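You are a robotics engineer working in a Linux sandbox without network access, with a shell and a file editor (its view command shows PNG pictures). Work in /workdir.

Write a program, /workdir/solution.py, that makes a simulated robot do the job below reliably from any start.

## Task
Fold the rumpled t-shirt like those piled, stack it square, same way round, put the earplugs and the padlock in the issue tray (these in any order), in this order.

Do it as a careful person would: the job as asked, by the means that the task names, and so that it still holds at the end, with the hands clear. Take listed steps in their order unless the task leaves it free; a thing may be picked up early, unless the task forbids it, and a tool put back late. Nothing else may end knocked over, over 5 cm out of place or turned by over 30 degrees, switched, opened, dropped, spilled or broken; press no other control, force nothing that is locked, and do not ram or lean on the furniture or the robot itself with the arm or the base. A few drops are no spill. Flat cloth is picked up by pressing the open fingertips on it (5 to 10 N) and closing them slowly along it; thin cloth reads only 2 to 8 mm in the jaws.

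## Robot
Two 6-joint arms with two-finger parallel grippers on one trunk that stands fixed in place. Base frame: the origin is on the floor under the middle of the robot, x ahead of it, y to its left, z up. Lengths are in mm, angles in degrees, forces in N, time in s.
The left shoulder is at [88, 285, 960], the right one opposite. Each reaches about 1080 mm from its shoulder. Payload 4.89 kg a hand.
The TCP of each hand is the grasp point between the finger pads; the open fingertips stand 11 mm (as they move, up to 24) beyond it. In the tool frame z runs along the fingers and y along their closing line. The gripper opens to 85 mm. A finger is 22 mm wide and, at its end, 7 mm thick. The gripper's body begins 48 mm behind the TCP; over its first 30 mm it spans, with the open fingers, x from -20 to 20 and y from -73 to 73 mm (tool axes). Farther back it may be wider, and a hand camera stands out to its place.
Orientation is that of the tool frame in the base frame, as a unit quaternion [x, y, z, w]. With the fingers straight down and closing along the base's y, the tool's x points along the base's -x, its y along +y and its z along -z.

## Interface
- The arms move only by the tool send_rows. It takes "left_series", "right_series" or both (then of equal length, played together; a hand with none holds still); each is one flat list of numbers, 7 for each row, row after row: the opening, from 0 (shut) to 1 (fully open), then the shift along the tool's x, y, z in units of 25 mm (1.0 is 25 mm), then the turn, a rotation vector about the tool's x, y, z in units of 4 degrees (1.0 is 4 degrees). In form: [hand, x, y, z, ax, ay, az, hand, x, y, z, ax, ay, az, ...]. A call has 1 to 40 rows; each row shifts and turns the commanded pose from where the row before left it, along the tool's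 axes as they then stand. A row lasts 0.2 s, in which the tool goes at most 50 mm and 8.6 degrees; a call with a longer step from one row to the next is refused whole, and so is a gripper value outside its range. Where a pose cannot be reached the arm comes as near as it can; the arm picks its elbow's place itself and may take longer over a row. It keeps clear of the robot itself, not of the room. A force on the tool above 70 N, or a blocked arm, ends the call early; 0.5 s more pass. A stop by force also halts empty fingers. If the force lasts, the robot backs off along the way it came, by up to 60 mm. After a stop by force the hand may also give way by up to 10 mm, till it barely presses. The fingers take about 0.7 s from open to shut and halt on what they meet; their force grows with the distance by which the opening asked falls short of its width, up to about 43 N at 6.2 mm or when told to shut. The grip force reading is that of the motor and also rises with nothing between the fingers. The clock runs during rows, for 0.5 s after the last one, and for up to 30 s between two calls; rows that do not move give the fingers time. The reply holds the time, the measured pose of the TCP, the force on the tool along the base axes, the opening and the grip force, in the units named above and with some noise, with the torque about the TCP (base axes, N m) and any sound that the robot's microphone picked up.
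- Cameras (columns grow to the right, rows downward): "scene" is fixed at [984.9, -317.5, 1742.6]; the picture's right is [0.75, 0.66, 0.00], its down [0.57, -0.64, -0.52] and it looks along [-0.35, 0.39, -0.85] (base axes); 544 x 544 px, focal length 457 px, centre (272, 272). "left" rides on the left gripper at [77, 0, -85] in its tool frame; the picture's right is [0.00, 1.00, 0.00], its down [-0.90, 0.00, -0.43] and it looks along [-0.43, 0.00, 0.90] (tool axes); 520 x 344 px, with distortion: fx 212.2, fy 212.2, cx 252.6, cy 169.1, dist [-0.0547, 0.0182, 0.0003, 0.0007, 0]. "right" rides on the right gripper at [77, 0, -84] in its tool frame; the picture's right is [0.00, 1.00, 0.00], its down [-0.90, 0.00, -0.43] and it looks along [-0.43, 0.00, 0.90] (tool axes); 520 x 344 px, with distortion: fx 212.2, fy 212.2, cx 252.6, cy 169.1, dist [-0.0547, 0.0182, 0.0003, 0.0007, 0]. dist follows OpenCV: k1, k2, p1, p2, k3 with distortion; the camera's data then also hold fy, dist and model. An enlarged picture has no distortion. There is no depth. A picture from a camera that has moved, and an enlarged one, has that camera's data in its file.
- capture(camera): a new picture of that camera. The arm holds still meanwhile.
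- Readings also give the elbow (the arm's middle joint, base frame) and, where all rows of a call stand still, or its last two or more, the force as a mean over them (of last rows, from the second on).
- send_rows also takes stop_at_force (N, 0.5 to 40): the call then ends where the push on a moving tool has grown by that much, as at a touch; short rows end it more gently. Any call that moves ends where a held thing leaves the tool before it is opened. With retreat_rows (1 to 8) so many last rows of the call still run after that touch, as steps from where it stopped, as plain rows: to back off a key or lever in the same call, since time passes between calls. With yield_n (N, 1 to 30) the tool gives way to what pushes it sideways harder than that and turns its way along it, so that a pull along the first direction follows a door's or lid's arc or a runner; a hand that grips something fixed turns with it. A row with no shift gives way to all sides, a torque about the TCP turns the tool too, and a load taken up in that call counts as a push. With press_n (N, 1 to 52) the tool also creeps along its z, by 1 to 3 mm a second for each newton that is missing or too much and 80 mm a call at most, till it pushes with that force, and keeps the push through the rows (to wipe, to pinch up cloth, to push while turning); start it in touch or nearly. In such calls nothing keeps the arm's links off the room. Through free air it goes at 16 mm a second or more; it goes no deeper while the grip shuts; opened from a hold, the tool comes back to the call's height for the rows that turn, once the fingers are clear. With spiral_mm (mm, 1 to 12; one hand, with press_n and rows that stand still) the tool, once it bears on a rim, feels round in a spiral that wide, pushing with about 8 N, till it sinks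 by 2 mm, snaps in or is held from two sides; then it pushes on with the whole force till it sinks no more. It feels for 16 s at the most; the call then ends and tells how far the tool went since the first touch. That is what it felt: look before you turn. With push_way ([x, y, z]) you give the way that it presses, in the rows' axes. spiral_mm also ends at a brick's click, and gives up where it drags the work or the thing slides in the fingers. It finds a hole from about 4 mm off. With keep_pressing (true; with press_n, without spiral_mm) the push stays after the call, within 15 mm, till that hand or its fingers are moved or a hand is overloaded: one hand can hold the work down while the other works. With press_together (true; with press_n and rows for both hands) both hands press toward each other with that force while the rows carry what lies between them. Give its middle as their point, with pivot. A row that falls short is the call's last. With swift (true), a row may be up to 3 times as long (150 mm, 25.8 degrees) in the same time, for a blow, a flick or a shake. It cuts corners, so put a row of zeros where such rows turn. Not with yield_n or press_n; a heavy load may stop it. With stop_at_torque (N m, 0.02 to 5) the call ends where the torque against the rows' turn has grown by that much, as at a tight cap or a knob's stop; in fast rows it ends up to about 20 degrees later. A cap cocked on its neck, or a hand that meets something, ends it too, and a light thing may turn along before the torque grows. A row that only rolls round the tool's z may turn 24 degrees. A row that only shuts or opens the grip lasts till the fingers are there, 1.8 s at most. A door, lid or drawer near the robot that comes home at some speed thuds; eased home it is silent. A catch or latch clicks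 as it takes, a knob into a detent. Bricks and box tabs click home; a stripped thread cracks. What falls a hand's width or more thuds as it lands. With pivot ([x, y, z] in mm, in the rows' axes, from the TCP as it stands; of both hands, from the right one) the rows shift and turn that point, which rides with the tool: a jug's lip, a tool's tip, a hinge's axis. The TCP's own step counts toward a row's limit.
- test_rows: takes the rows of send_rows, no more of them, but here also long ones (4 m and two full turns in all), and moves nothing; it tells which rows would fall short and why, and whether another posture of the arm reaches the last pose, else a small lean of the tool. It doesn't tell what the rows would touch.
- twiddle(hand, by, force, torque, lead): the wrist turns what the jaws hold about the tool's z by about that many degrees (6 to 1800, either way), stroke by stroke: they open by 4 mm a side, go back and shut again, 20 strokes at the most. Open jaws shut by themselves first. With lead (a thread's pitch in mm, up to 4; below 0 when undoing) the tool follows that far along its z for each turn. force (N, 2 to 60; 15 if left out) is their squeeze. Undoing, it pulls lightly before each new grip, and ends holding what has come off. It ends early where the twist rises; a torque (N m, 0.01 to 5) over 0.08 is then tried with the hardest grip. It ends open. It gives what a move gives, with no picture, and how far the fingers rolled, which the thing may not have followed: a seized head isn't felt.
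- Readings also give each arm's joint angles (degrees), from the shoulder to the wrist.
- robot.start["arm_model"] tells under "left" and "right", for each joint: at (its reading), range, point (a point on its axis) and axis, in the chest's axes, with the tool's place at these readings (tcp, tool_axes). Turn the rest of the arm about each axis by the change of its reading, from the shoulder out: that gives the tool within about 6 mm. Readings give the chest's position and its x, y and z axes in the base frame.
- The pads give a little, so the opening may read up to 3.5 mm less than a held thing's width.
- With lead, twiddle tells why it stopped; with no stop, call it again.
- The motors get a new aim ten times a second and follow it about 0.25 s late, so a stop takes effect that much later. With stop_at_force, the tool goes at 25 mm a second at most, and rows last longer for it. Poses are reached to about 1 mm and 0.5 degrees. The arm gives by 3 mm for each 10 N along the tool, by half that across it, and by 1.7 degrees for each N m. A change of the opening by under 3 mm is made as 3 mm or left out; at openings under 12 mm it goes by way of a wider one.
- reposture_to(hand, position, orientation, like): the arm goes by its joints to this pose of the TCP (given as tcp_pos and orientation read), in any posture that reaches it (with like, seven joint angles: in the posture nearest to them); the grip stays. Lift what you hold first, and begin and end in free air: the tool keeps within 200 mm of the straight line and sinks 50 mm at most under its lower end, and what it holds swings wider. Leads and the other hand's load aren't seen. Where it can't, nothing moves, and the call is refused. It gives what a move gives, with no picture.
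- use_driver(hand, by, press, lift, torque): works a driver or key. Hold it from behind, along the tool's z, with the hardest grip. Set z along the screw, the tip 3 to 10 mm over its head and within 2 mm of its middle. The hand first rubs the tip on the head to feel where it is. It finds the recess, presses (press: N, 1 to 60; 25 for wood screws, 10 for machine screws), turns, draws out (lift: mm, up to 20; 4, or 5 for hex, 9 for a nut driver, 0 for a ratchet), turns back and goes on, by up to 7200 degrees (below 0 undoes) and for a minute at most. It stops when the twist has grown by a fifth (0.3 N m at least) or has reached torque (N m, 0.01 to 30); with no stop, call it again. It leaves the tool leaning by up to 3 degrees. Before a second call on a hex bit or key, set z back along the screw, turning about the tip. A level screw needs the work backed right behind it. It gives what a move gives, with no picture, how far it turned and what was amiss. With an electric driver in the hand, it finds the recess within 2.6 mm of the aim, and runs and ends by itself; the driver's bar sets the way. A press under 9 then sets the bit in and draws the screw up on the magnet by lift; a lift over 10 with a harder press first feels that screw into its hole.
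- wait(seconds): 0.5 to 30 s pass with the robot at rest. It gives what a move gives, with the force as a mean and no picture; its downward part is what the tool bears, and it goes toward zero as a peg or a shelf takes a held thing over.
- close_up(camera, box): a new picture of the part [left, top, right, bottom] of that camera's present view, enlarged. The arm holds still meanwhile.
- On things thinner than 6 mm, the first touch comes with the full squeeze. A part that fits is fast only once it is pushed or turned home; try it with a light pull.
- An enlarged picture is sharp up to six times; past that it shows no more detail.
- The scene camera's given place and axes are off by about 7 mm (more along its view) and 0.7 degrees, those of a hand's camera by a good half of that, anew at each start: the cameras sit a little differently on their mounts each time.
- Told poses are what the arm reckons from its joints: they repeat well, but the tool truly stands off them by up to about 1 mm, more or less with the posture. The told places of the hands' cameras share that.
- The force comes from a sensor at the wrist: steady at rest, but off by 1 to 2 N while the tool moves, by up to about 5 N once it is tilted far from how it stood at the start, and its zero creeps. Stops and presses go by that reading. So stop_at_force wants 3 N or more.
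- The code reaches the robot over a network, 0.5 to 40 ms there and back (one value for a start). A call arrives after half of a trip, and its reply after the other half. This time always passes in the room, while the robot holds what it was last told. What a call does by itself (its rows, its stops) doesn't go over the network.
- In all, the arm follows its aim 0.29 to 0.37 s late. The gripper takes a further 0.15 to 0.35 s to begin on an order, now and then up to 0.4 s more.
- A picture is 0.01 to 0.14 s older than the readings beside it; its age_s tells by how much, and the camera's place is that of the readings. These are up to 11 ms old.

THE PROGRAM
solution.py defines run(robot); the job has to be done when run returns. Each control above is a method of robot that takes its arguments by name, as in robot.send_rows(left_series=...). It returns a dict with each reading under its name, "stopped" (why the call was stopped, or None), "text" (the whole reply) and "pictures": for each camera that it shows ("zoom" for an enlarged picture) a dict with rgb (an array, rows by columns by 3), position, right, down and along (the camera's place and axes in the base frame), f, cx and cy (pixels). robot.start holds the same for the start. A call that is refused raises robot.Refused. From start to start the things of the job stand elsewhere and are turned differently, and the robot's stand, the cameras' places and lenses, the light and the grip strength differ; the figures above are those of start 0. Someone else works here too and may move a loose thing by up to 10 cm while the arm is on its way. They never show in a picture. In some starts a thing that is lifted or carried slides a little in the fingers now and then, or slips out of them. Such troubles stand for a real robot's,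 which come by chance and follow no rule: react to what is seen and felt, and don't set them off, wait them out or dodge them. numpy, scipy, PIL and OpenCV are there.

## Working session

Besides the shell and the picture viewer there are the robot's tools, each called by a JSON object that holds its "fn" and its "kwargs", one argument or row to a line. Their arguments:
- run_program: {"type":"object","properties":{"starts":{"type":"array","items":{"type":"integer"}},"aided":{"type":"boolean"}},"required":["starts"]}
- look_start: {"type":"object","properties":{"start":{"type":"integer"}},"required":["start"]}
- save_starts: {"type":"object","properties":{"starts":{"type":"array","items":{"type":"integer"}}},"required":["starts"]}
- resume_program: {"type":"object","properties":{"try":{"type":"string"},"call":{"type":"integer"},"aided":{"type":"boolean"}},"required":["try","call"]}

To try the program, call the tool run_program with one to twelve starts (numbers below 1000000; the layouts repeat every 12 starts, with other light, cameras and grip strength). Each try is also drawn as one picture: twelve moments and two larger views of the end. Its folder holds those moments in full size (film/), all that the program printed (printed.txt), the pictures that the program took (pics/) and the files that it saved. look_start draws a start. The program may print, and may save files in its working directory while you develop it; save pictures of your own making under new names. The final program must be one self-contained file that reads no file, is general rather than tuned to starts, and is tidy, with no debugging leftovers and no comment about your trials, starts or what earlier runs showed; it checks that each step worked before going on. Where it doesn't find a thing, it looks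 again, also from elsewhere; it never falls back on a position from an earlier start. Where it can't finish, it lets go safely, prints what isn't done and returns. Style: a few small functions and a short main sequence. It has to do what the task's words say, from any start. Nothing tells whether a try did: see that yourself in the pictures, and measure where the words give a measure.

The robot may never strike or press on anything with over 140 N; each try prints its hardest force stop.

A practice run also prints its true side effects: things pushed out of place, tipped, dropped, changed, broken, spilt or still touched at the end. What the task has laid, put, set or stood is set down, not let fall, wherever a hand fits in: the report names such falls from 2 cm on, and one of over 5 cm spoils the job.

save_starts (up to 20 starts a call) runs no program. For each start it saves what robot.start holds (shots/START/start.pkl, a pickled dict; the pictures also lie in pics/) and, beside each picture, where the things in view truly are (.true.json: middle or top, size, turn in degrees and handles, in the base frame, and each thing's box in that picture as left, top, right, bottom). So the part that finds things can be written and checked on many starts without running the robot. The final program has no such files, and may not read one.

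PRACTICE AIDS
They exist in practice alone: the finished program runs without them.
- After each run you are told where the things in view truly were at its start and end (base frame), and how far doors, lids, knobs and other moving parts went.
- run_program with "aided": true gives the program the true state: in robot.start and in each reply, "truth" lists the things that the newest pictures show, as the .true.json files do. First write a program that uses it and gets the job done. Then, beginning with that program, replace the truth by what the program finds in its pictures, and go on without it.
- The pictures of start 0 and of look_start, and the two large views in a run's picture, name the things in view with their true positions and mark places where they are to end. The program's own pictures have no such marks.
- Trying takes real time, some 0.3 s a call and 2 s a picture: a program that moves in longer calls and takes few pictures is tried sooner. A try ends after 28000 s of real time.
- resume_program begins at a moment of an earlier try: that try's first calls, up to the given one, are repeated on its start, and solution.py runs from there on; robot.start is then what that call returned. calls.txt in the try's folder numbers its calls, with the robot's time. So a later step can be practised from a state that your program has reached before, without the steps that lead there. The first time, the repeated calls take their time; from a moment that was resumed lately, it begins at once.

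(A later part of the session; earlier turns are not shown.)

{"fn": "run_program", "kwargs": {
  "starts": [144,145,146,147,148,149,150,151,152,153,154,155],
  "aided": true
}}

```text
start 144: the program ran to its end; ended at 585 s after 336 calls; force stops 0; side effects: none; picture: runs/032_start144/film.png
truly, at the start (base frame, mm): rumpled orange t-shirt middle [859.0, 139.0, 759.0], its own corners (two of the hem, then the upper outer ends) [[758.0, 264.0, 743.0], [861.0, 79.0, 755.0], [821.0, 199.0, 741.0], [827.0, 369.0, 741.0]], the middle of its top edge [894.0, 227.0, 742.0], 26% lying open; earplugs middle [666.0, -253.0, 751.0], turned -71.0 degrees; issue tray top [812.0, 546.0, 744.0], turned -70.0 degrees; padlock middle [685.0, -85.0, 750.0], turned 17.0 degrees; issue tray middle [812.0, 546.0, 757.0], turned -70.0 degrees
truly, at the end (base frame, mm): rumpled orange t-shirt middle [918.0, -371.0, 789.0], its own corners (two of the hem, then the upper outer ends) [[1020.0, -291.0, 788.0], [1040.0, -368.0, 786.0], [982.0, -285.0, 789.0], [996.0, -401.0, 792.0]], the middle of its top edge [1107.0, -366.0, 781.0], 30% lying open; earplugs middle [859.0, 570.0, 755.0], turned -72.0 degrees; issue tray top [813.0, 547.0, 744.0], turned -71.0 degrees; padlock middle [765.0, 555.0, 754.0], turned 18.0 degrees

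start 145: the program ran to its end; ended at 638 s after 375 calls; force stops 0; side effects: none; picture: runs/032_start145/film.png
truly, at the start (base frame, mm): rumpled orange t-shirt middle [867.0, 0.0, 759.0], its own corners (two of the hem, then the upper outer ends) [[783.0, 136.0, 743.0], [863.0, -60.0, 755.0], [837.0, 64.0, 741.0], [865.0, 232.0, 741.0]], the middle of its top edge [913.0, 83.0, 742.0], 25% lying open; earplugs middle [752.0, -313.0, 751.0], turned -88.0 degrees; issue tray top [941.0, 336.0, 744.0], turned -92.0 degrees; padlock middle [712.0, -486.0, 750.0], turned -170.0 degrees; folded orange t-shirt middle [944.0, -511.0, 769.0], turned -90.0 degrees; folded orange t-shirt middle [962.0, -520.0, 749.0], turned -93.0 degrees
truly, at the end (base frame, mm): rumpled orange t-shirt middle [959.0, -522.0, 790.0], its own corners (two of the hem, then the upper outer ends) [[1066.0, -480.0, 788.0], [1096.0, -531.0, 786.0], [1003.0, -433.0, 788.0], [1049.0, -545.0, 795.0]], the middle of its top edge [1140.0, -497.0, 781.0], 28% lying open; earplugs middle [987.0, 335.0, 755.0], turned -90.0 degrees; issue tray top [944.0, 334.0, 744.0], turned -91.0 degrees; padlock middle [901.0, 320.0, 754.0], turned 178.0 degrees

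start 146: the program ran to its end; ended at 519 s after 309 calls; force stops 0; side effects: none; picture: runs/032_start146/film.png
truly, at the start (base frame, mm): rumpled orange t-shirt middle [821.0, 0.0, 759.0], its own corners (two of the hem, then the upper outer ends) [[756.0, 146.0, 743.0], [808.0, -59.0, 755.0], [800.0, 68.0, 741.0], [850.0, 230.0, 741.0]], the middle of its top edge [877.0, 75.0, 742.0], 26% lying open; earplugs middle [664.0, -359.0, 751.0], turned -95.0 degrees; issue tray top [810.0, 367.0, 744.0], turned -57.0 degrees; padlock middle [679.0, -541.0, 750.0], turned -178.0 degrees; folded orange t-shirt middle [931.0, -486.0, 769.0], turned -98.0 degrees; folded orange t-shirt middle [946.0, -497.0, 749.0], turned -101.0 degrees
truly, at the end (base frame, mm): rumpled orange t-shirt middle [911.0, -492.0, 789.0], its own corners (two of the hem, then the upper outer ends) [[1030.0, -427.0, 788.0], [1020.0, -532.0, 788.0], [1009.0, -437.0, 788.0], [971.0, -535.0, 791.0]], the middle of its top edge [1102.0, -490.0, 781.0], 31% lying open; earplugs middle [845.0, 393.0, 755.0], turned -57.0 degrees; issue tray top [810.0, 366.0, 744.0], turned -58.0 degrees; padlock middle [778.0, 331.0, 754.0], turned -148.0 degrees

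start 147: the program ran to its end; ended at 468 s after 289 calls; force stops 0; side effects: none; picture: runs/032_start147/film.png
truly, at the start (base frame, mm): rumpled orange t-shirt middle [771.0, 103.0, 759.0], its own corners (two of the hem, then the upper outer ends) [[691.0, 241.0, 743.0], [764.0, 43.0, 755.0], [743.0, 168.0, 741.0], [776.0, 335.0, 741.0]], the middle of its top edge [819.0, 184.0, 742.0], 26% lying open; earplugs middle [630.0, -181.0, 751.0], turned -77.0 degrees; issue tray top [852.0, 445.0, 744.0], turned -107.0 degrees; padlock middle [636.0, -393.0, 750.0], turned -179.0 degrees
truly, at the end (base frame, mm): rumpled orange t-shirt middle [927.0, -397.0, 790.0], its own corners (two of the hem, then the upper outer ends) [[1060.0, -327.0, 788.0], [1049.0, -421.0, 791.0], [1004.0, -326.0, 789.0], [995.0, -428.0, 790.0]], the middle of its top edge [1110.0, -358.0, 781.0], 29% lying open; earplugs middle [895.0, 446.0, 755.0], turned -105.0 degrees; issue tray top [851.0, 451.0, 744.0], turned -106.0 degrees; padlock middle [809.0, 453.0, 754.0], turned 165.0 degrees

start 148: the program ran to its end; ended at 538 s after 328 calls; force stops 0; side effects: none; picture: runs/032_start148/film.png
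truly, at the start (base frame, mm): rumpled orange t-shirt middle [777.0, -17.0, 759.0], its own corners (two of the hem, then the upper outer ends) [[667.0, 100.0, 743.0], [784.0, -77.0, 755.0], [735.0, 40.0, 741.0], [729.0, 210.0, 741.0]], the middle of its top edge [805.0, 73.0, 742.0], 26% lying open; earplugs middle [643.0, -306.0, 751.0], turned -99.0 degrees; issue tray top [751.0, 359.0, 744.0], turned -60.0 degrees; padlock middle [640.0, -533.0, 750.0], turned -169.0 degrees; folded orange t-shirt middle [897.0, -508.0, 769.0], turned -79.0 degrees; folded orange t-shirt middle [913.0, -506.0, 749.0], turned -81.0 degrees
truly, at the end (base frame, mm): rumpled orange t-shirt middle [874.0, -520.0, 789.0], its own corners (two of the hem, then the upper outer ends) [[971.0, -472.0, 786.0], [1001.0, -530.0, 787.0], [926.0, -437.0, 788.0], [969.0, -549.0, 792.0]], the middle of its top edge [1068.0, -491.0, 781.0], 30% lying open; earplugs middle [794.0, 384.0, 755.0], turned -60.0 degrees; issue tray top [752.0, 364.0, 744.0], turned -60.0 degrees; padlock middle [725.0, 325.0, 754.0], turned -150.0 degrees

start 149: the program ran to its end; ended at 500 s after 300 calls; force stops 0; side effects: none; picture: runs/032_start149/film.png
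truly, at the start (base frame, mm): rumpled orange t-shirt middle [726.0, 194.0, 759.0], its own corners (two of the hem, then the upper outer ends) [[620.0, 313.0, 743.0], [732.0, 133.0, 755.0], [686.0, 252.0, 741.0], [685.0, 422.0, 741.0]], the middle of its top edge [757.0, 283.0, 742.0], 26% lying open; earplugs middle [621.0, -187.0, 751.0], turned -90.0 degrees; issue tray top [769.0, 557.0, 744.0], turned -72.0 degrees; padlock middle [619.0, -295.0, 750.0], turned -178.0 degrees; issue tray middle [769.0, 557.0, 757.0], turned -72.0 degrees
truly, at the end (base frame, mm): rumpled orange t-shirt middle [840.0, -300.0, 791.0], its own corners (two of the hem, then the upper outer ends) [[958.0, -236.0, 796.0], [957.0, -373.0, 788.0], [927.0, -243.0, 800.0], [907.0, -344.0, 788.0]], the middle of its top edge [1030.0, -312.0, 781.0], 29% lying open; earplugs middle [812.0, 584.0, 755.0], turned -71.0 degrees; issue tray top [770.0, 563.0, 744.0], turned -72.0 degrees; padlock middle [733.0, 543.0, 754.0], turned -161.0 degrees

start 150: the program ran to its end; ended at 508 s after 298 calls; force stops 0; side effects: none; picture: runs/032_start150/film.png
truly, at the start (base frame, mm): rumpled orange t-shirt middle [846.0, 115.0, 759.0], its own corners (two of the hem, then the upper outer ends) [[754.0, 246.0, 743.0], [844.0, 54.0, 755.0], [812.0, 177.0, 741.0], [830.0, 346.0, 741.0]], the middle of its top edge [886.0, 200.0, 742.0], 26% lying open; earplugs middle [697.0, -318.0, 751.0], turned -79.0 degrees; issue tray top [881.0, 445.0, 744.0], turned -83.0 degrees; padlock middle [707.0, -433.0, 750.0], turned 176.0 degrees; folded orange t-shirt middle [975.0, -398.0, 769.0], turned -94.0 degrees; folded orange t-shirt middle [991.0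, -412.0, 749.0], turned -97.0 degrees; issue tray middle [881.0, 445.0, 757.0], turned -83.0 degrees
truly, at the end (base frame, mm): rumpled orange t-shirt middle [953.0, -399.0, 790.0], its own corners (two of the hem, then the upper outer ends) [[1072.0, -354.0, 788.0], [1070.0, -455.0, 788.0], [1028.0, -319.0, 788.0], [1030.0, -454.0, 794.0]], the middle of its top edge [1140.0, -427.0, 781.0], 30% lying open; earplugs middle [926.0, 455.0, 755.0], turned -83.0 degrees; issue tray top [878.0, 445.0, 744.0], turned -84.0 degrees; padlock middle [839.0, 430.0, 754.0], turned -173.0 degrees

start 151: the program ran to its end; ended at 550 s after 338 calls; force stops 0; side effects: none; picture: runs/032_start151/film.png
truly, at the start (base frame, mm): rumpled orange t-shirt middle [792.0, 136.0, 759.0], its own corners (two of the hem, then the upper outer ends) [[678.0, 249.0, 743.0], [802.0, 76.0, 755.0], [748.0, 191.0, 741.0], [736.0, 361.0, 741.0]], the middle of its top edge [817.0, 227.0, 742.0], 25% lying open; earplugs middle [675.0, -257.0, 751.0], turned 127.0 degrees; issue tray top [770.0, 555.0, 744.0], turned -90.0 degrees; padlock middle [686.0, -355.0, 750.0], turned -174.0 degrees; folded orange t-shirt middle [922.0, -350.0, 769.0], turned -87.0 degrees; folded orange t-shirt middle [939.0, -354.0, 749.0], turned -89.0 degrees
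truly, at the end (base frame, mm): rumpled orange t-shirt middle [901.0, -356.0, 789.0], its own corners (two of the hem, then the upper outer ends) [[1006.0, -300.0, 788.0], [1013.0, -372.0, 785.0], [982.0, -289.0, 791.0], [979.0, -393.0, 791.0]], the middle of its top edge [1093.0, -350.0, 781.0], 31% lying open; earplugs middle [786.0, 11.0, 755.0], turned 90.0 degrees; issue tray top [738.0, 8.0, 744.0], turned -90.0 degrees; padlock middle [706.0, 41.0, 754.0], turned 172.0 degrees
Not done: putting the tray back: the tray does not go to its place

start 152: the program ran to its end; ended at 514 s after 319 calls; force stops 0; side effects: none; picture: runs/032_start152/film.png
truly, at the start (base frame, mm): rumpled orange t-shirt middle [728.0, 80.0, 759.0], its own corners (two of the hem, then the upper outer ends) [[628.0, 205.0, 743.0], [730.0, 20.0, 755.0], [690.0, 140.0, 741.0], [698.0, 311.0, 741.0]], the middle of its top edge [763.0, 168.0, 742.0], 25% lying open; earplugs middle [663.0, -265.0, 751.0], turned -82.0 degrees; issue tray top [820.0, 431.0, 744.0], turned -93.0 degrees; padlock middle [632.0, -387.0, 750.0], turned -178.0 degrees; folded orange t-shirt middle [897.0, -380.0, 769.0], turned -91.0 degrees; folded orange t-shirt middle [914.0, -390.0, 749.0], turned -94.0 degrees; issue tray middle [820.0, 431.0, 757.0], turned -93.0 degrees
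truly, at the end (base frame, mm): rumpled orange t-shirt middle [882.0, -383.0, 790.0], its own corners (two of the hem, then the upper outer ends) [[1002.0, -364.0, 787.0], [1008.0, -439.0, 788.0], [966.0, -337.0, 789.0], [957.0, -432.0, 791.0]], the middle of its top edge [1059.0, -390.0, 781.0], 29% lying open; earplugs middle [864.0, 442.0, 755.0], turned -93.0 degrees; issue tray top [821.0, 438.0, 744.0], turned -94.0 degrees; padlock middle [774.0, 430.0, 754.0], turned 177.0 degrees

start 153: the program ran to its end; ended at 523 s after 301 calls; force stops 0; side effects: none; picture: runs/032_start153/film.png
truly, at the start (base frame, mm): rumpled orange t-shirt middle [886.0, 98.0, 759.0], its own corners (two of the hem, then the upper outer ends) [[816.0, 242.0, 743.0], [876.0, 39.0, 755.0], [863.0, 165.0, 741.0], [908.0, 330.0, 741.0]], the middle of its top edge [940.0, 176.0, 742.0], 25% lying open; earplugs middle [723.0, -282.0, 751.0], turned -74.0 degrees; issue tray top [895.0, 442.0, 744.0], turned -113.0 degrees; padlock middle [725.0, -446.0, 750.0], turned -173.0 degrees
truly, at the end (base frame, mm): rumpled orange t-shirt middle [953.0, -390.0, 790.0], its own corners (two of the hem, then the upper outer ends) [[1053.0, -348.0, 788.0], [1062.0, -425.0, 788.0], [1016.0, -299.0, 791.0], [1043.0, -410.0, 789.0]], the middle of its top edge [1150.0, -353.0, 781.0], 30% lying open; earplugs middle [944.0, 417.0, 755.0], turned -113.0 degrees; issue tray top [897.0, 439.0, 744.0], turned -112.0 degrees; padlock middle [855.0, 437.0, 754.0], turned 158.0 degrees

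start 154: the program ran to its end; ended at 556 s after 319 calls; force stops 0; side effects: none; picture: runs/032_start154/film.png
truly, at the start (base frame, mm): rumpled orange t-shirt middle [855.0, 205.0, 759.0], its own corners (two of the hem, then the upper outer ends) [[749.0, 325.0, 743.0], [860.0, 144.0, 755.0], [815.0, 263.0, 741.0], [814.0, 433.0, 741.0]], the middle of its top edge [887.0, 294.0, 742.0], 26% lying open; earplugs middle [745.0, -109.0, 751.0], turned -113.0 degrees; issue tray top [832.0, 600.0, 744.0], turned -64.0 degrees; padlock middle [762.0, -294.0, 750.0], turned 169.0 degrees
truly, at the end (base frame, mm): rumpled orange t-shirt middle [1050.0, -275.0, 791.0], its own corners (two of the hem, then the upper outer ends) [[1171.0, -198.0, 789.0], [1181.0, -286.0, 785.0], [1123.0, -196.0, 789.0], [1111.0, -305.0, 791.0]], the middle of its top edge [1224.0, -222.0, 781.0], 29% lying open; earplugs middle [869.0, 633.0, 755.0], turned -65.0 degrees; issue tray top [833.0, 603.0, 744.0], turned -64.0 degrees; padlock middle [794.0, 578.0, 754.0], turned -153.0 degrees

start 155: the program ran to its end; ended at 502 s after 307 calls; force stops 0; side effects: none; picture: runs/032_start155/film.png
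truly, at the start (base frame, mm): rumpled orange t-shirt middle [774.0, -9.0, 759.0], its own corners (two of the hem, then the upper outer ends) [[655.0, 98.0, 743.0], [787.0, -68.0, 755.0], [727.0, 44.0, 741.0], [706.0, 213.0, 741.0]], the middle of its top edge [795.0, 84.0, 742.0], 26% lying open; earplugs middle [649.0, -249.0, 751.0], turned 115.0 degrees; issue tray top [721.0, 385.0, 744.0], turned -57.0 degrees; padlock middle [628.0, -511.0, 750.0], turned 164.0 degrees; issue tray middle [721.0, 385.0, 757.0], turned -57.0 degrees
truly, at the end (base frame, mm): rumpled orange t-shirt middle [904.0, -524.0, 789.0], its own corners (two of the hem, then the upper outer ends) [[976.0, -437.0, 788.0], [1022.0, -517.0, 787.0], [968.0, -444.0, 790.0], [999.0, -532.0, 792.0]], the middle of its top edge [1095.0, -474.0, 780.0], 32% lying open; earplugs middle [751.0, 406.0, 755.0], turned 124.0 degrees; issue tray top [720.0, 386.0, 744.0], turned -56.0 degrees; padlock middle [685.0, 346.0, 754.0], turned -146.0 degrees
```

```bash
cd /workdir; grep -A30 "== (fill_tray)" runs/032_start151/log.txt | cut -c1-230; grep -h "FAILED\|stopped\|CLOSE" runs/032_*/log.txt | cut -c1-150 | sort | uniq -c | sort -rn | head -20; python3 dev/nums.py 032; python3 dev/fin.py 032 home 6
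```

```text
#226 t=393.3 w=2364 == (fill_tray)
#229 t=396.2 w=2367 tray (centre=([771., 599.]), yaw=0.0, length=208.0, width=156.0) goal (centre=([740.,  10.]), yaw=0, length=208.0, width=156.0)
#232 t=403.8 w=2374 tray gripped | l [769, 670, 777] F[-1, 0, 1] w2.9 g35.9 | r [690, -330, 1254] F[0, 0, 0] w85.2 g0.1
#238 t=414.4 w=2387 tray (centre=([739.,  11.]), yaw=0.0, length=204.0, width=156.0) goal (centre=([740.,  10.]), yaw=0, length=208.0, width=156.0)
#249 t=423.7 w=2398 earplugs (centre=([ 661., -478.]), yaw=0.0, length=64.0, width=50.0) seen (centre=([ 661., -480.]), yaw=0.0, length=64.0, width=46.0)
#251 t=424.9 w=2399 earplugs (centre=([ 661., -480.]), yaw=0.0, length=64.0, width=46.0) seen (centre=([ 660., -481.]), yaw=0.0, length=66.0, width=44.0)
#254 t=430.4 w=2404 gripped | l [689, 331, 1255] F[-1, 0, 0] w85.2 g0.1 | r [662, -480, 767] F[0, 0, 4] w38.9 g39.6
#256 t=437.3 w=2431 set down | l [690, 330, 1255] F[-1, 0, 0] w85.2 g0.1 | r [786, 12, 771] F[0, 0, 1] w38.9 g40.5
#275 t=457.1 w=2456 padlock (centre=([ 661., -548.]), yaw=180.0, length=50.0, width=44.0) seen (centre=([ 661., -553.]), yaw=180.0, length=44.0, width=44.0)
#277 t=458.6 w=2458 padlock (centre=([ 661., -553.]), yaw=180.0, length=44.0, width=44.0) seen (centre=([ 661., -553.]), yaw=180.0, length=44.0, width=44.0)
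#280 t=463.7 w=2463 gripped | l [690, 329, 1255] F[0, 0, 0] w85.2 g0.0 | r [663, -553, 766] F[0, 0, 1] w25.7 g41.0
#282 t=470.7 w=2496 set down | l [690, 329, 1255] F[0, 1, 1] w85.2 g0.2 | r [694, 11, 769] F[0, -1, 1] w24.0 g41.3
#290 t=480.9 w=2508 == (return_tray)
#293 t=484.5 w=2513 tray (centre=([738.,  11.]), yaw=0.0, length=206.0, width=156.0) goal (centre=([771., 561.]), yaw=0.0, length=208.0, width=156.0)
#300 t=494.3 w=2523 tray (centre=([738.,  11.]), yaw=0.0, length=205.9, width=155.9) goal (centre=([771., 561.]), yaw=0.0, length=208.0, width=156.0)
#307 t=504.5 w=2534 tray (centre=([738.,  11.]), yaw=0.0, length=206.0, width=156.0) goal (centre=([771., 561.]), yaw=0.0, length=208.0, width=156.0)
#311 t=511.9 w=2542 FAILED return_tray: the tray does not go to its place | l [740, 85, 856] F[-1, 1, 1] w29.5 g0.0 | r [690, -330, 1256] F[0, 0, 1] w85.2 g0.0
#316 t=516.8 w=2548 tray (centre=([738.,  11.]), yaw=0.0, length=206.0, width=156.0) goal (centre=([771., 561.]), yaw=0.0, length=208.0, width=156.0)
#323 t=526.9 w=2559 tray (centre=([739.,  11.]), yaw=0.0, length=204.0, width=156.0) goal (centre=([771., 561.]), yaw=0.0, length=208.0, width=156.0)
#330 t=536.9 w=2569 tray (centre=([739.,  11.]), yaw=0.0, length=204.0, width=156.0) goal (centre=([771., 561.]), yaw=0.0, length=208.0, width=156.0)
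#334 t=544.3 w=2574 FAILED return_tray: the tray does not go to its place | l [738, 84, 856] F[0, 1, 0] w30.0 g0.2 | r [690, -330, 1255] F[-1, 0, 1] w85.2 g0.1
#336 t=546.5 w=2576 == (clear_hands)
    end own [[1006, -300, 788], [1013, -372, 785], [982, -289, 791], [979, -393, 791]] neck [1093, -350, 781] open 0.31 top 810.0 corners [[1075, -207, 791], [740, -219, 793], [752, -500, 791], [1089, -492, 783]]
    end earplugs [786, 11, 755] 90.0
    end padlock [706, 41, 754] 172.0
    end pile [915, -352, 769] -85.0
    end pile0 [926, -340, 749] -86.0
    end tray [738, 8, 757] -90.0
      3   stopped: stopped in row 6 (right hand): the held thing left the tool; the commanded pose is now the measured one
      2   stopped: stopped in row 3 (right hand): the held thing left the tool; the commanded pose is now the measured one
      1 #84 t=82.0 w=94 FAILED move_item: the fingers met something at the padlock | l [690, 330, 1255] F[0, 0, -1] w85.2 g0.1 | r [726, -523, 779] F[0, 0, 0]
      1 #64 t=65.1 w=72 FAILED clear_table: the fingers met something at the padlock | l [690, 330, 1255] F[0, 0, 0] w85.2 g0.1 | r [726, -522, 860] F[0, 1, 0
      1 #62 t=62.7 w=69 FAILED move_item: the fingers met something at the padlock | l [690, 330, 1255] F[0, 0, 0] w85.2 g0.1 | r [726, -522, 785] F[0, 1, 1] 
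      1 #51 t=49.0 w=54 FAILED move_item: the fingers met something at the padlock | l [690, 330, 1255] F[0, 0, 0] w85.2 g0.0 | r [726, -521, 788] F[0, 0, 0] 
      1 #47 t=49.3 w=51 FAILED move_item: stopped in row 5 (right hand): the held thing left the tool; the commanded pose is now the measured one
      1 #40 t=35.8 w=41 FAILED move_item: the fingers met something at the padlock | l [691, 330, 1254] F[0, 0, 0] w85.2 g0.1 | r [725, -521, 789] F[-1, 0, 2]
      1 #334 t=544.3 w=2574 FAILED return_tray: the tray does not go to its place | l [738, 84, 856] F[0, 1, 0] w30.0 g0.2 | r [690, -330, 1255] F[-1, 0, 1] w
      1 #311 t=511.9 w=2542 FAILED return_tray: the tray does not go to its place | l [740, 85, 856] F[-1, 1, 1] w29.5 g0.0 | r [690, -330, 1256] F[0, 0, 1] w
      1 #300 t=529.7 w=2880 FAILED move_item: stopped in row 6 (right hand): the held thing left the tool; the commanded pose is now the measured one
      1 #30 t=23.3 w=27 FAILED move_item: stopped in row 6 (right hand): the held thing left the tool; the commanded pose is now the measured one
      1 #29 t=22.3 w=27 FAILED move_item: the right hand holds nothing | l [689, 330, 1256] F[0, 0, 0] w85.2 g0.1 | r [707, -472, 766] F[0, 0, 0] w0.0 g23.0
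      1 #29 t=21.8 w=29 FAILED move_item: the right hand holds nothing | l [690, 331, 1256] F[0, 0, 0] w85.2 g0.0 | r [634, -497, 767] F[0, 0, 0] w0.0 g32.4
      1 #283 t=461.5 w=2403 FAILED move_item: stopped in row 6 (right hand): the held thing left the tool; the commanded pose is now the measured one
      1 #265 t=456.6 w=2718 FAILED move_item: stopped in row 11 (right hand): the held thing left the tool; the commanded pose is now the measured one
      1 #252 t=440.3 w=2701 FAILED move_item: stopped in row 8 (right hand): the held thing left the tool; the commanded pose is now the measured one
      1   stopped: stopped in row 8 (right hand): the held thing left the tool; the commanded pose is now the measured one
      1   stopped: stopped in row 5 (right hand): the held thing left the tool; the commanded pose is now the measured one
      1   stopped: stopped in row 11 (right hand): the held thing left the tool; the commanded pose is now the measured one
144 len 556 | seam yaw 96.4 neck -245 H2 3 line 652 | fold1 yaw 89.6 neck -117 H2 -119 | strip 678x258 top y 446 neck 11 z 767 | packet 372x258 neck 17 z 781 hem y 64,50
145 len 555 | seam yaw 93.4 neck -253 H2 -2 line 654 | fold1 yaw 90.6 neck -117 H2 -116 | strip 673x260 top y 435 neck 11 z 766 | packet 362x260 neck 16 z 785 hem y 37,18
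146 len 521 | seam yaw 97.2 neck -269 H2 7 line 628 | fold1 yaw 89.5 neck -133 H2 -106 | strip 661x274 top y 433 neck -1 z 768 | packet 370x274 neck -5 z 782 hem y 58,70
147 len 591 | seam yaw 90.9 neck -257 H2 -0 line 642 | fold1 yaw 87.9 neck -142 H2 -111 | strip 680x260 top y 435 neck -11 z 773 | packet 373x260 neck -13 z 786 hem y 39,57
148 len 553 | seam yaw 94.9 neck -263 H2 -15 line 655 | fold1 yaw 90.9 neck -117 H2 -107 | strip 678x262 top y 451 neck 13 z 764 | packet 370x262 neck 20 z 782 hem y 55,38
149 len 560 | seam yaw 94.6 neck -257 H2 0 line 653 | fold1 yaw 88.4 neck -131 H2 -96 | strip 678x262 top y 429 neck -5 z 777 | packet 382x262 neck -5 z 792 hem y 72,52
150 len 564 | seam yaw 96.4 neck -247 H2 4 line 659 | fold1 yaw 89.3 neck -115 H2 -103 | strip 676x266 top y 436 neck 9 z 766 | packet 376x266 neck 9 z 782 hem y 77,62
151 len 563 | seam yaw 93.8 neck -267 H2 -1 line 640 | fold1 yaw 89.1 neck -125 H2 -113 | strip 672x266 top y 419 neck -0 z 765 | packet 375x266 neck 5 z 780 hem y 64,58
152 len 584 | seam yaw 93.8 neck -286 H2 1 line 645 | fold1 yaw 91.2 neck -130 H2 -109 | strip 675x262 top y 440 neck 3 z 765 | packet 369x262 neck -2 z 786 hem y 48,41
153 len 548 | seam yaw 87.3 neck -262 H2 -0 line 634 | fold1 yaw 88.7 neck -129 H2 -102 | strip 666x258 top y 427 neck -5 z 763 | packet 372x258 neck 1 z 782 hem y 55,52
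154 len 559 | seam yaw 93.5 neck -256 H2 6 line 655 | fold1 yaw 88.9 neck -143 H2 -109 | strip 684x264 top y 426 neck -11 z 766 | packet 370x264 neck -13 z 791 hem y 30,59
155 len 543 | seam yaw 94.6 neck -279 H2 -9 line 647 | fold1 yaw 91.6 neck -119 H2 -109 | strip 674x264 top y 436 neck 14 z 765 | packet 379x264 neck 12 z 789 hem y 66,42
144 top 814.0 open 0.3 neck [177.  33.] corners [[168, -119], [-166, -135], [-164, 139], [161, 144]] hem [[104, -56], [111, 24]] low slab [ 16. -10.] -3.0
145 top 812.0 open 0.28 neck [147.  13.] corners [[135, -136], [-191, -130], [-193, 130], [132, 144]] hem [[78, -19], [96, 37]] low slab [  5. -11.] 0.0
146 top 818.0 open 0.31 neck [154.  -5.] corners [[-195, -134], [-193, 146], [145, 148], [134, -142]] hem [[80, -66], [73, 39]] low slab [17. -3.] -2.0
147 top 813.0 open 0.29 neck [180.  -9.] corners [[159, -136], [-149, -135], [-179, 124], [159, 135]] hem [[135, -47], [110, 44]] low slab [  7. -12.] 2.0
148 top 815.0 open 0.3 neck [173.  13.] corners [[159, -144], [-174, -139], [-174, 125], [158, 144]] hem [[83, -27], [99, 36]] low slab [14. -4.] -3.0
149 top 819.0 open 0.29 neck [181.  -4.] corners [[-162, -136], [-176, 123], [162, 135], [149, -129]] hem [[103, -73], [114, 63]] low slab [20.  2.] -2.0
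150 top 814.0 open 0.3 neck [168.  20.] corners [[-178, -138], [-173, 140], [164, 136], [150, -134]] hem [[97, -49], [100, 52]] low slab [18.  2.] -2.0
151 top 809.0 open 0.31 neck [177.  14.] corners [[172, -131], [-167, -140], [-174, 134], [161, 155]] hem [[95, -44], [96, 28]] low slab [ 12. -11.] -1.0
152 top 814.0 open 0.29 neck [165.   7.] corners [[-158, -137], [-179, 120], [139, 163], [158, -133]] hem [[108, -18], [115, 57]] low slab [17. -1.] -3.0
153 top 816.0 open 0.3 neck [175.   5.] corners [[160, -129], [-187, -118], [-188, 138], [167, 136]] hem [[80, -16], [77, 62]] low slab [18. -7.] -5.0
154 top 822.0 open 0.29 neck [171. -28.] corners [[144, -158], [-175, -122], [-153, 136], [166, 131]] hem [[123, -60], [119, 29]] low slab [10. -4.] -7.0
155 top 817.0 open 0.32 neck [185.  15.] corners [[168, -140], [-163, -135], [-175, 131], [167, 159]] hem [[84, -57], [103, 33]] low slab [13.  2.] -3.0
```

View /workdir/pics/t.png

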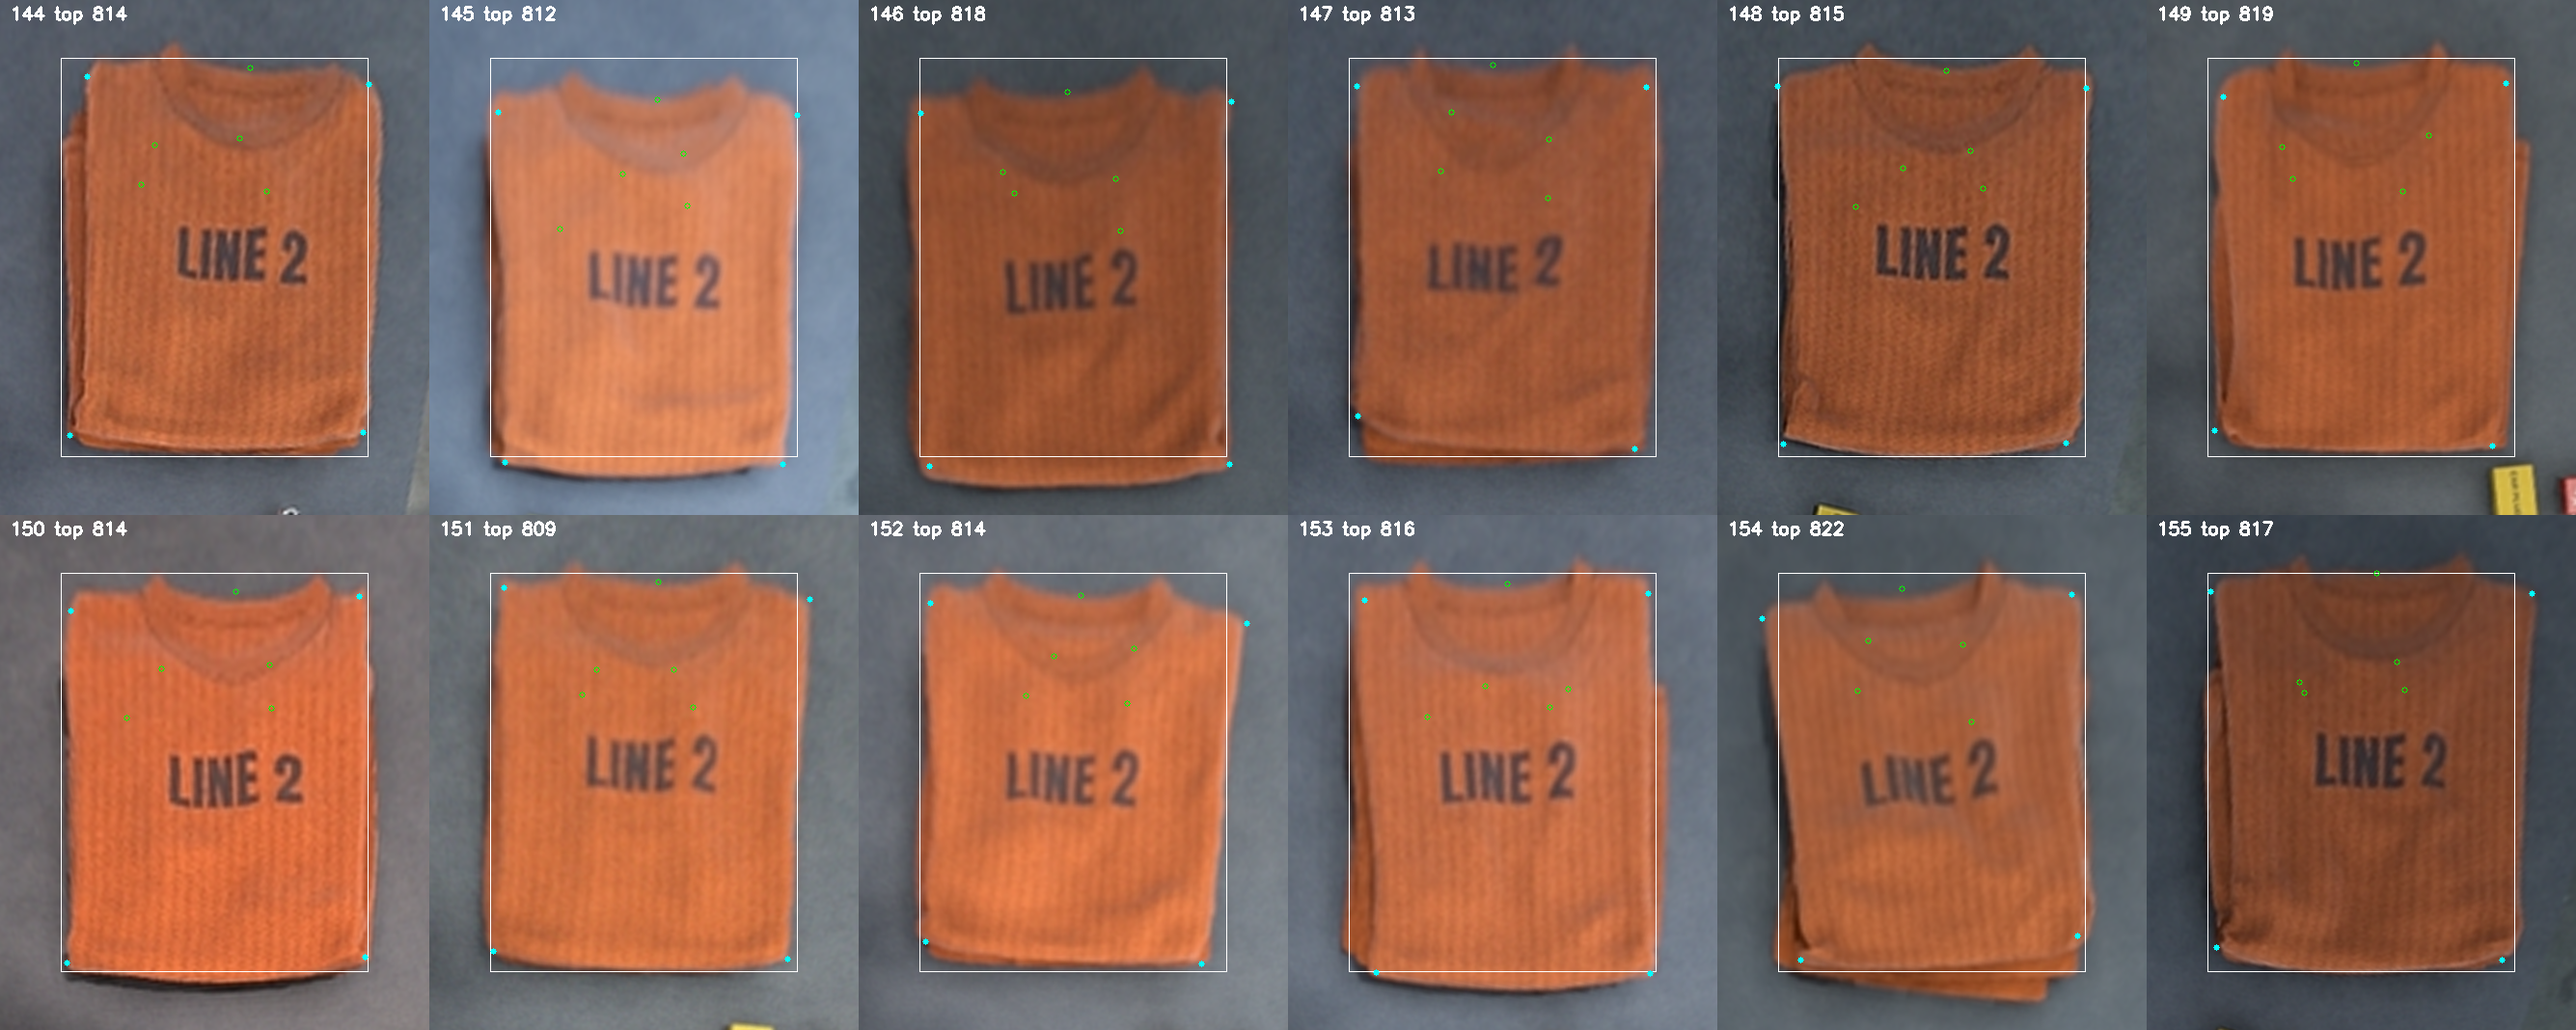

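```bash
cd /workdir && grep -l "fingers met" runs/032_*/log.txt; grep -c "left the tool" runs/032_*/log.txt | grep -v ":0"; sed -n '1,42p' runs/032_start145/log.txt | cut -c1-215
```

```text
runs/032_start145/log.txt
runs/032_start144/log.txt:4
runs/032_start148/log.txt:5
runs/032_start149/log.txt:1
runs/032_start152/log.txt:4
runs/032_start154/log.txt:1
layout 1
#10 t=6.4 w=9 bench (672.0 -746.0 -190.0) (centre=([ 942., -509.]), yaw=0.0, length=357.9, width=287.9)
#10 t=6.4 w=9 == (clear_table)
#24 t=16.3 w=23 padlock (centre=([ 710., -465.]), yaw=-80.5, length=50.0, width=49.6) seen (centre=([ 708., -471.]), yaw=-78.6, length=46.3, width=45.9)
#26 t=17.6 w=24 padlock (centre=([ 708., -471.]), yaw=-78.6, length=46.3, width=45.9) seen (centre=([ 708., -472.]), yaw=-80.5, length=49.0, width=45.0)
#29 t=22.3 w=27 gripped | l [689, 330, 1256] F[0, 0, 0] w85.2 g0.1 | r [707, -472, 766] F[0, 0, 0] w0.0 g23.0
#29 t=22.3 w=27 FAILED move_item: the right hand holds nothing | l [689, 330, 1256] F[0, 0, 0] w85.2 g0.1 | r [707, -472, 766] F[0, 0, 0] w0.0 g23.0
#36 t=32.0 w=37 padlock (centre=([ 728., -514.]), yaw=-80.5, length=51.6, width=50.3) seen (centre=([ 726., -521.]), yaw=281.3, length=45.9, width=45.5)
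#38 t=33.2 w=39 padlock (centre=([ 726., -521.]), yaw=281.3, length=45.9, width=45.5) seen (centre=([ 726., -522.]), yaw=-78.6, length=47.4, width=45.1)
#40 t=35.8 w=41 FAILED move_item: the fingers met something at the padlock | l [691, 330, 1254] F[0, 0, 0] w85.2 g0.1 | r [725, -521, 789] F[-1, 0, 2] w63.3 g0.0
#47 t=45.2 w=50 padlock (centre=([ 729., -515.]), yaw=-77.4, length=52.5, width=49.5) seen (centre=([ 726., -521.]), yaw=-77.4, length=45.8, width=45.6)
#49 t=46.5 w=52 padlock (centre=([ 726., -521.]), yaw=-77.4, length=45.8, width=45.6) seen (centre=([ 726., -522.]), yaw=-78.6, length=47.1, width=45.1)
#51 t=49.0 w=54 FAILED move_item: the fingers met something at the padlock | l [690, 330, 1255] F[0, 0, 0] w85.2 g0.0 | r [726, -521, 788] F[0, 0, 0] w62.7 g0.0
#58 t=58.8 w=65 padlock (centre=([ 728., -514.]), yaw=-78.6, length=51.8, width=49.8) seen (centre=([ 726., -521.]), yaw=-78.6, length=46.3, width=45.5)
#60 t=60.1 w=67 padlock (centre=([ 726., -521.]), yaw=-78.6, length=46.3, width=45.5) seen (centre=([ 726., -523.]), yaw=-78.6, length=49.4, width=44.7)
#62 t=62.7 w=69 FAILED move_item: the fingers met something at the padlock | l [690, 330, 1255] F[0, 0, 0] w85.2 g0.1 | r [726, -522, 785] F[0, 1, 1] w63.9 g0.0
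#64 t=65.1 w=72 FAILED clear_table: the fingers met something at the padlock | l [690, 330, 1255] F[0, 0, 0] w85.2 g0.1 | r [726, -522, 860] F[0, 1, 0] w80.7 g0.0
#80 t=77.9 w=89 padlock (centre=([ 729., -514.]), yaw=-78.6, length=51.8, width=49.4) seen (centre=([ 726., -522.]), yaw=-78.6, length=48.2, width=45.5)
#82 t=79.2 w=91 padlock (centre=([ 726., -522.]), yaw=-78.6, length=48.2, width=45.5) seen (centre=([ 726., -523.]), yaw=-78.6, length=49.4, width=45.1)
#84 t=82.0 w=94 FAILED move_item: the fingers met something at the padlock | l [690, 330, 1255] F[0, 0, -1] w85.2 g0.1 | r [726, -523, 779] F[0, 0, 0] w62.7 g0.1
#91 t=91.6 w=105 padlock (centre=([ 729., -514.]), yaw=-78.6, length=51.8, width=49.4) seen (centre=([ 726., -523.]), yaw=-77.4, length=49.5, width=46.0)
#93 t=92.9 w=107 padlock (centre=([ 726., -523.]), yaw=-77.4, length=49.5, width=46.0) seen (centre=([ 726., -523.]), yaw=-78.6, length=49.8, width=45.1)
#96 t=97.2 w=110 gripped | l [690, 330, 1255] F[-1, 0, -1] w85.2 g0.1 | r [724, -523, 767] F[0, 1, 1] w39.9 g27.5
#98 t=104.2 w=117 set down | l [690, 330, 1255] F[0, 0, -1] w85.2 g0.1 | r [708, -555, 767] F[0, 0, 1] w39.9 g28.2
#108 t=113.7 w=130 earplugs (centre=([ 752., -309.]), yaw=-90.0, length=68.0, width=50.0) seen (centre=([ 750., -313.]), yaw=-87.1, length=67.6, width=45.4)
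#110 t=114.8 w=132 earplugs (centre=([ 750., -313.]), yaw=-87.1, length=67.6, width=45.4) seen (centre=([ 750., -314.]), yaw=-86.9, length=68.8, width=45.2)
#113 t=119.8 w=136 gripped | l [690, 329, 1255] F[-1, -1, -1] w85.2 g0.1 | r [749, -314, 768] F[0, 1, 1] w39.3 g27.5
#115 t=126.4 w=144 set down | l [690, 329, 1255] F[0, -1, 0] w85.2 g0.1 | r [709, -480, 768] F[0, 1, 1] w39.3 g28.3
#120 t=131.7 w=150 tray (centre=([942., 337.]), yaw=0.0, length=222.0, width=164.0) goal (centre=([943., 565.]), yaw=0, length=221.3, width=169.6)
#123 t=138.4 w=156 tray gripped | l [940, 414, 776] F[0, 0, 0] w2.7 g23.4 | r [689, -328, 1254] F[0, 0, 0] w85.2 g0.0
#129 t=146.7 w=167 tray (centre=([947., 570.]), yaw=0.0, length=223.9, width=157.9) goal (centre=([943., 565.]), yaw=0, length=221.3, width=169.6)
#132 t=149.4 w=171 pile (centre=([ 949., -509.]), yaw=0.0, length=368.0, width=292.0)
#135 t=157.6 w=182 dragged | l [690, 382, 1255] F[1, 0, 0] w85.2 g0.1 | r [914, -593, 786] F[2, 6, 10] w86.1 g0.9
#138 t=161.5 w=188 pile (centre=([ 945., -572.]), yaw=0.0, length=368.0, width=290.0)
#141 t=169.0 w=197 dragged | l [689, 380, 1254] F[0, -1, 0] w85.2 g0.0 | r [912, -591, 786] F[2, 6, 9] w86.1 g0.9
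#144 t=172.9 w=203 pile (centre=([ 943., -588.]), yaw=0.0, length=368.0, width=290.0)
#144 t=172.9 w=203 == (spread)
#147 t=176.5 w=208 heap (centre=([868.,  19.]), yaw=80.9, length=0, width=0)
#149 t=182.5 w=231 touch | l [967, 201, 769] F[0, 0, 1] w46.5 g0.4 | r [691, -201, 1255] F[0, 0, 0] w85.2 g0.0
#150 t=184.3 w=256 shut | l [968, 201, 769] F[-1, 0, 6] w4.5 g27.9 | r [691, -201, 1255] F[0, 1, 0] w85.2 g0.0
#153 t=189.4 w=329 corner ([760. 148.] local [110. 127.])
    lifted own [[759, 148, 742], [883, -22, 756], [835, 88, 741], [1068, 272, 886]] neck [967, 215, 783] open 0.26 top 996.0
```

```bash
cd /workdir && python3 dev/fin.py 032 stacked 6 | cut -c1-170; python3 dev/ret.py 032; grep -h "turned pile\|goal (\|staged pile\|packet (" runs/032_start154/log.txt runs/032_start144/log.txt | grep -v tray | cut -c1-150
```

```text
144 top 815.0 open 0.3 neck [178.  28.] corners [[161, 139], [170, -123], [-164, -144], [-165, 129]] hem [[105, -62], [111, 17]] low slab [17.  6.] -4.0
145 top 813.0 open 0.28 neck [150.   7.] corners [[134, 137], [143, -134], [-188, -137], [-191, 122]] hem [[79, -26], [98, 30]] low slab [ 6. 12.] -7.0
146 top 819.0 open 0.31 neck [157.  -6.] corners [[145, 145], [140, -143], [-191, -142], [-193, 137]] hem [[83, -69], [74, 36]] low slab [17.  5.] -4.0
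147 top 814.0 open 0.29 neck [179. -14.] corners [[160, 129], [155, -140], [-153, -133], [-177, 125]] hem [[132, -52], [109, 40]] low slab [18.  6.] -3.0
148 top 815.0 open 0.3 neck [175.  10.] corners [[159, 141], [159, -147], [-173, -142], [-166, 130]] hem [[83, -31], [100, 33]] low slab [18.  2.] -3.0
149 top 819.0 open 0.29 neck [182.  -4.] corners [[150, -128], [-162, -136], [-175, 125], [162, 134]] hem [[103, -73], [114, 63]] low slab [17.  4.] -3.0
150 top 815.0 open 0.29 neck [168.  17.] corners [[163, 134], [151, -137], [-178, -141], [-174, 137]] hem [[97, -53], [99, 49]] low slab [18.  6.] -3.0
151 top 809.0 open 0.3 neck [178.   9.] corners [[162, 149], [172, -134], [-169, -142], [-174, 132]] hem [[94, -49], [95, 24]] low slab [17.  3.] -2.0
152 top 815.0 open 0.29 neck [166.   3.] corners [[140, 157], [156, -138], [-159, -141], [-178, 115]] hem [[108, -23], [115, 52]] low slab [15.  2.] -3.0
153 top 817.0 open 0.3 neck [176.  -6.] corners [[168, 123], [160, -140], [-188, -125], [-180, 136]] hem [[80, -27], [77, 51]] low slab [19. 13.] -4.0
154 top 823.0 open 0.29 neck [168. -32.] corners [[161, 126], [140, -162], [-178, -128], [-159, 130]] hem [[119, -63], [114, 24]] low slab [20. 16.] -7.0
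155 top 818.0 open 0.32 neck [186.  10.] corners [[167, 154], [168, -144], [-166, -137], [-176, 127]] hem [[83, -62], [102, 28]] low slab [17.  3.] -3.0
144 x948 13/10 d308 > 16/9 d311 hands 8  | shirt   0   5 low 15  -7 -4 at 911 -253 8 | shirt  -0   6 low 16 -10 -3 at 927 -364 10
145 x1006 11/12 d305 > 12/7 d299 hands -1  | shirt  -1   4 low  9  -6 -1 at 971 -252 -1 | shirt  -2   6 low  7 -17 -1 at 996 -425 8 | shirt  -2   7 low  5 -11  0 at 994 -515 12
146 x922 12/10 d310 > 13/10 d314 hands -10  | shirt  -1   2 low 15  -1 -4 at 967 -257 -10 | shirt  -2   3 low 17  -0 -3 at 962 -431 -4 | shirt  -2   2 low 17  -3 -2 at 948 -490 -2
147 x889 9/13 d311 > 14/9 d304 hands 1  | shirt   2   2 low  8 -16  2 at 919 -251 3 | shirt   1   4 low  7 -12  2 at 934 -395 9
148 x911 10/11 d310 > 14/8 d311 hands 11  | shirt  -1   5 low 16  -8 -3 at 842 -257 11 | shirt  -0   4 low 16  -6 -4 at 876 -432 12 | shirt  -0   4 low 14  -4 -3 at 896 -517 13
149 x890 12/12 d314 > 11/10 d316 hands -4  | shirt   1  -0 low 17  10 -3 at 867 -249 -4 | shirt  -0   0 low 20   2 -2 at 849 -300 -5
150 x936 12/11 d309 > 12/11 d320 hands -4  | shirt   0   1 low 18  11 -3 at 971 -252 -4 | shirt   0   3 low 18   2 -2 at 973 -398 -3
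151 x940 11/11 d308 > 13/8 d306 hands 3  | shirt   1   4 low 13  -9 -2 at 909 -252 4 | shirt   1   4 low 12 -11 -1 at 915 -352 5
152 x900 12/12 d312 > 12/11 d317 hands -3  | shirt   0  -0 low 16   8 -3 at 899 -250 -2 | shirt  -1   5 low 17  -1 -3 at 894 -380 -1
153 x993 9/12 d305 > 14/9 d312 hands 8  | shirt   1   7 low 19  -4 -5 at 959 -255 7 | shirt   0  11 low 18  -7 -5 at 976 -376 9
154 x987 11/9 d308 > 14/10 d310 hands 2  | shirt   1   5 low 19   4 -7 at 974 -253 2 | shirt   1   5 low 18  -3 -6 at 992 -290 7 | shirt   4   4 low 10  -4 -7 at 1059 -276 9
155 x906 10/11 d311 > 13/9 d313 hands 12  | shirt   1   2 low 15  -5 -4 at 857 -257 12 | shirt   1   5 low 14  -0 -3 at 900 -437 15 | shirt   1   5 low 13   2 -3 at 914 -517 18
#180 t=321.9 w=2126 packet (centre=([834., 181.]), yaw=90.1, length=(370.2), width=(264.0))
    staged pile [978, -248, 768] -87.0
    staged pile0 [995, -251, 749] -89.0
    turned pile [837, -201, 769] 0.0
    turned pile0 [851, -180, 749] -6.0
#198 t=361.1 w=2207 goal (centre=([ 835., -210.]), yaw=90.1, length=359.2, width=291.9)
#197 t=338.6 w=2184 packet (centre=([794., 198.]), yaw=90.2, length=(372.3), width=(258.0))
    staged pile [921, -233, 768] -81.0
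    staged pile0 [937, -229, 749] -83.0
    turned pile [800, -194, 769] 0.0
    turned pile0 [806, -178, 749] -3.0
#215 t=381.3 w=2245 goal (centre=([ 796., -191.]), yaw=90.2, length=354.3, width=288.4)
```

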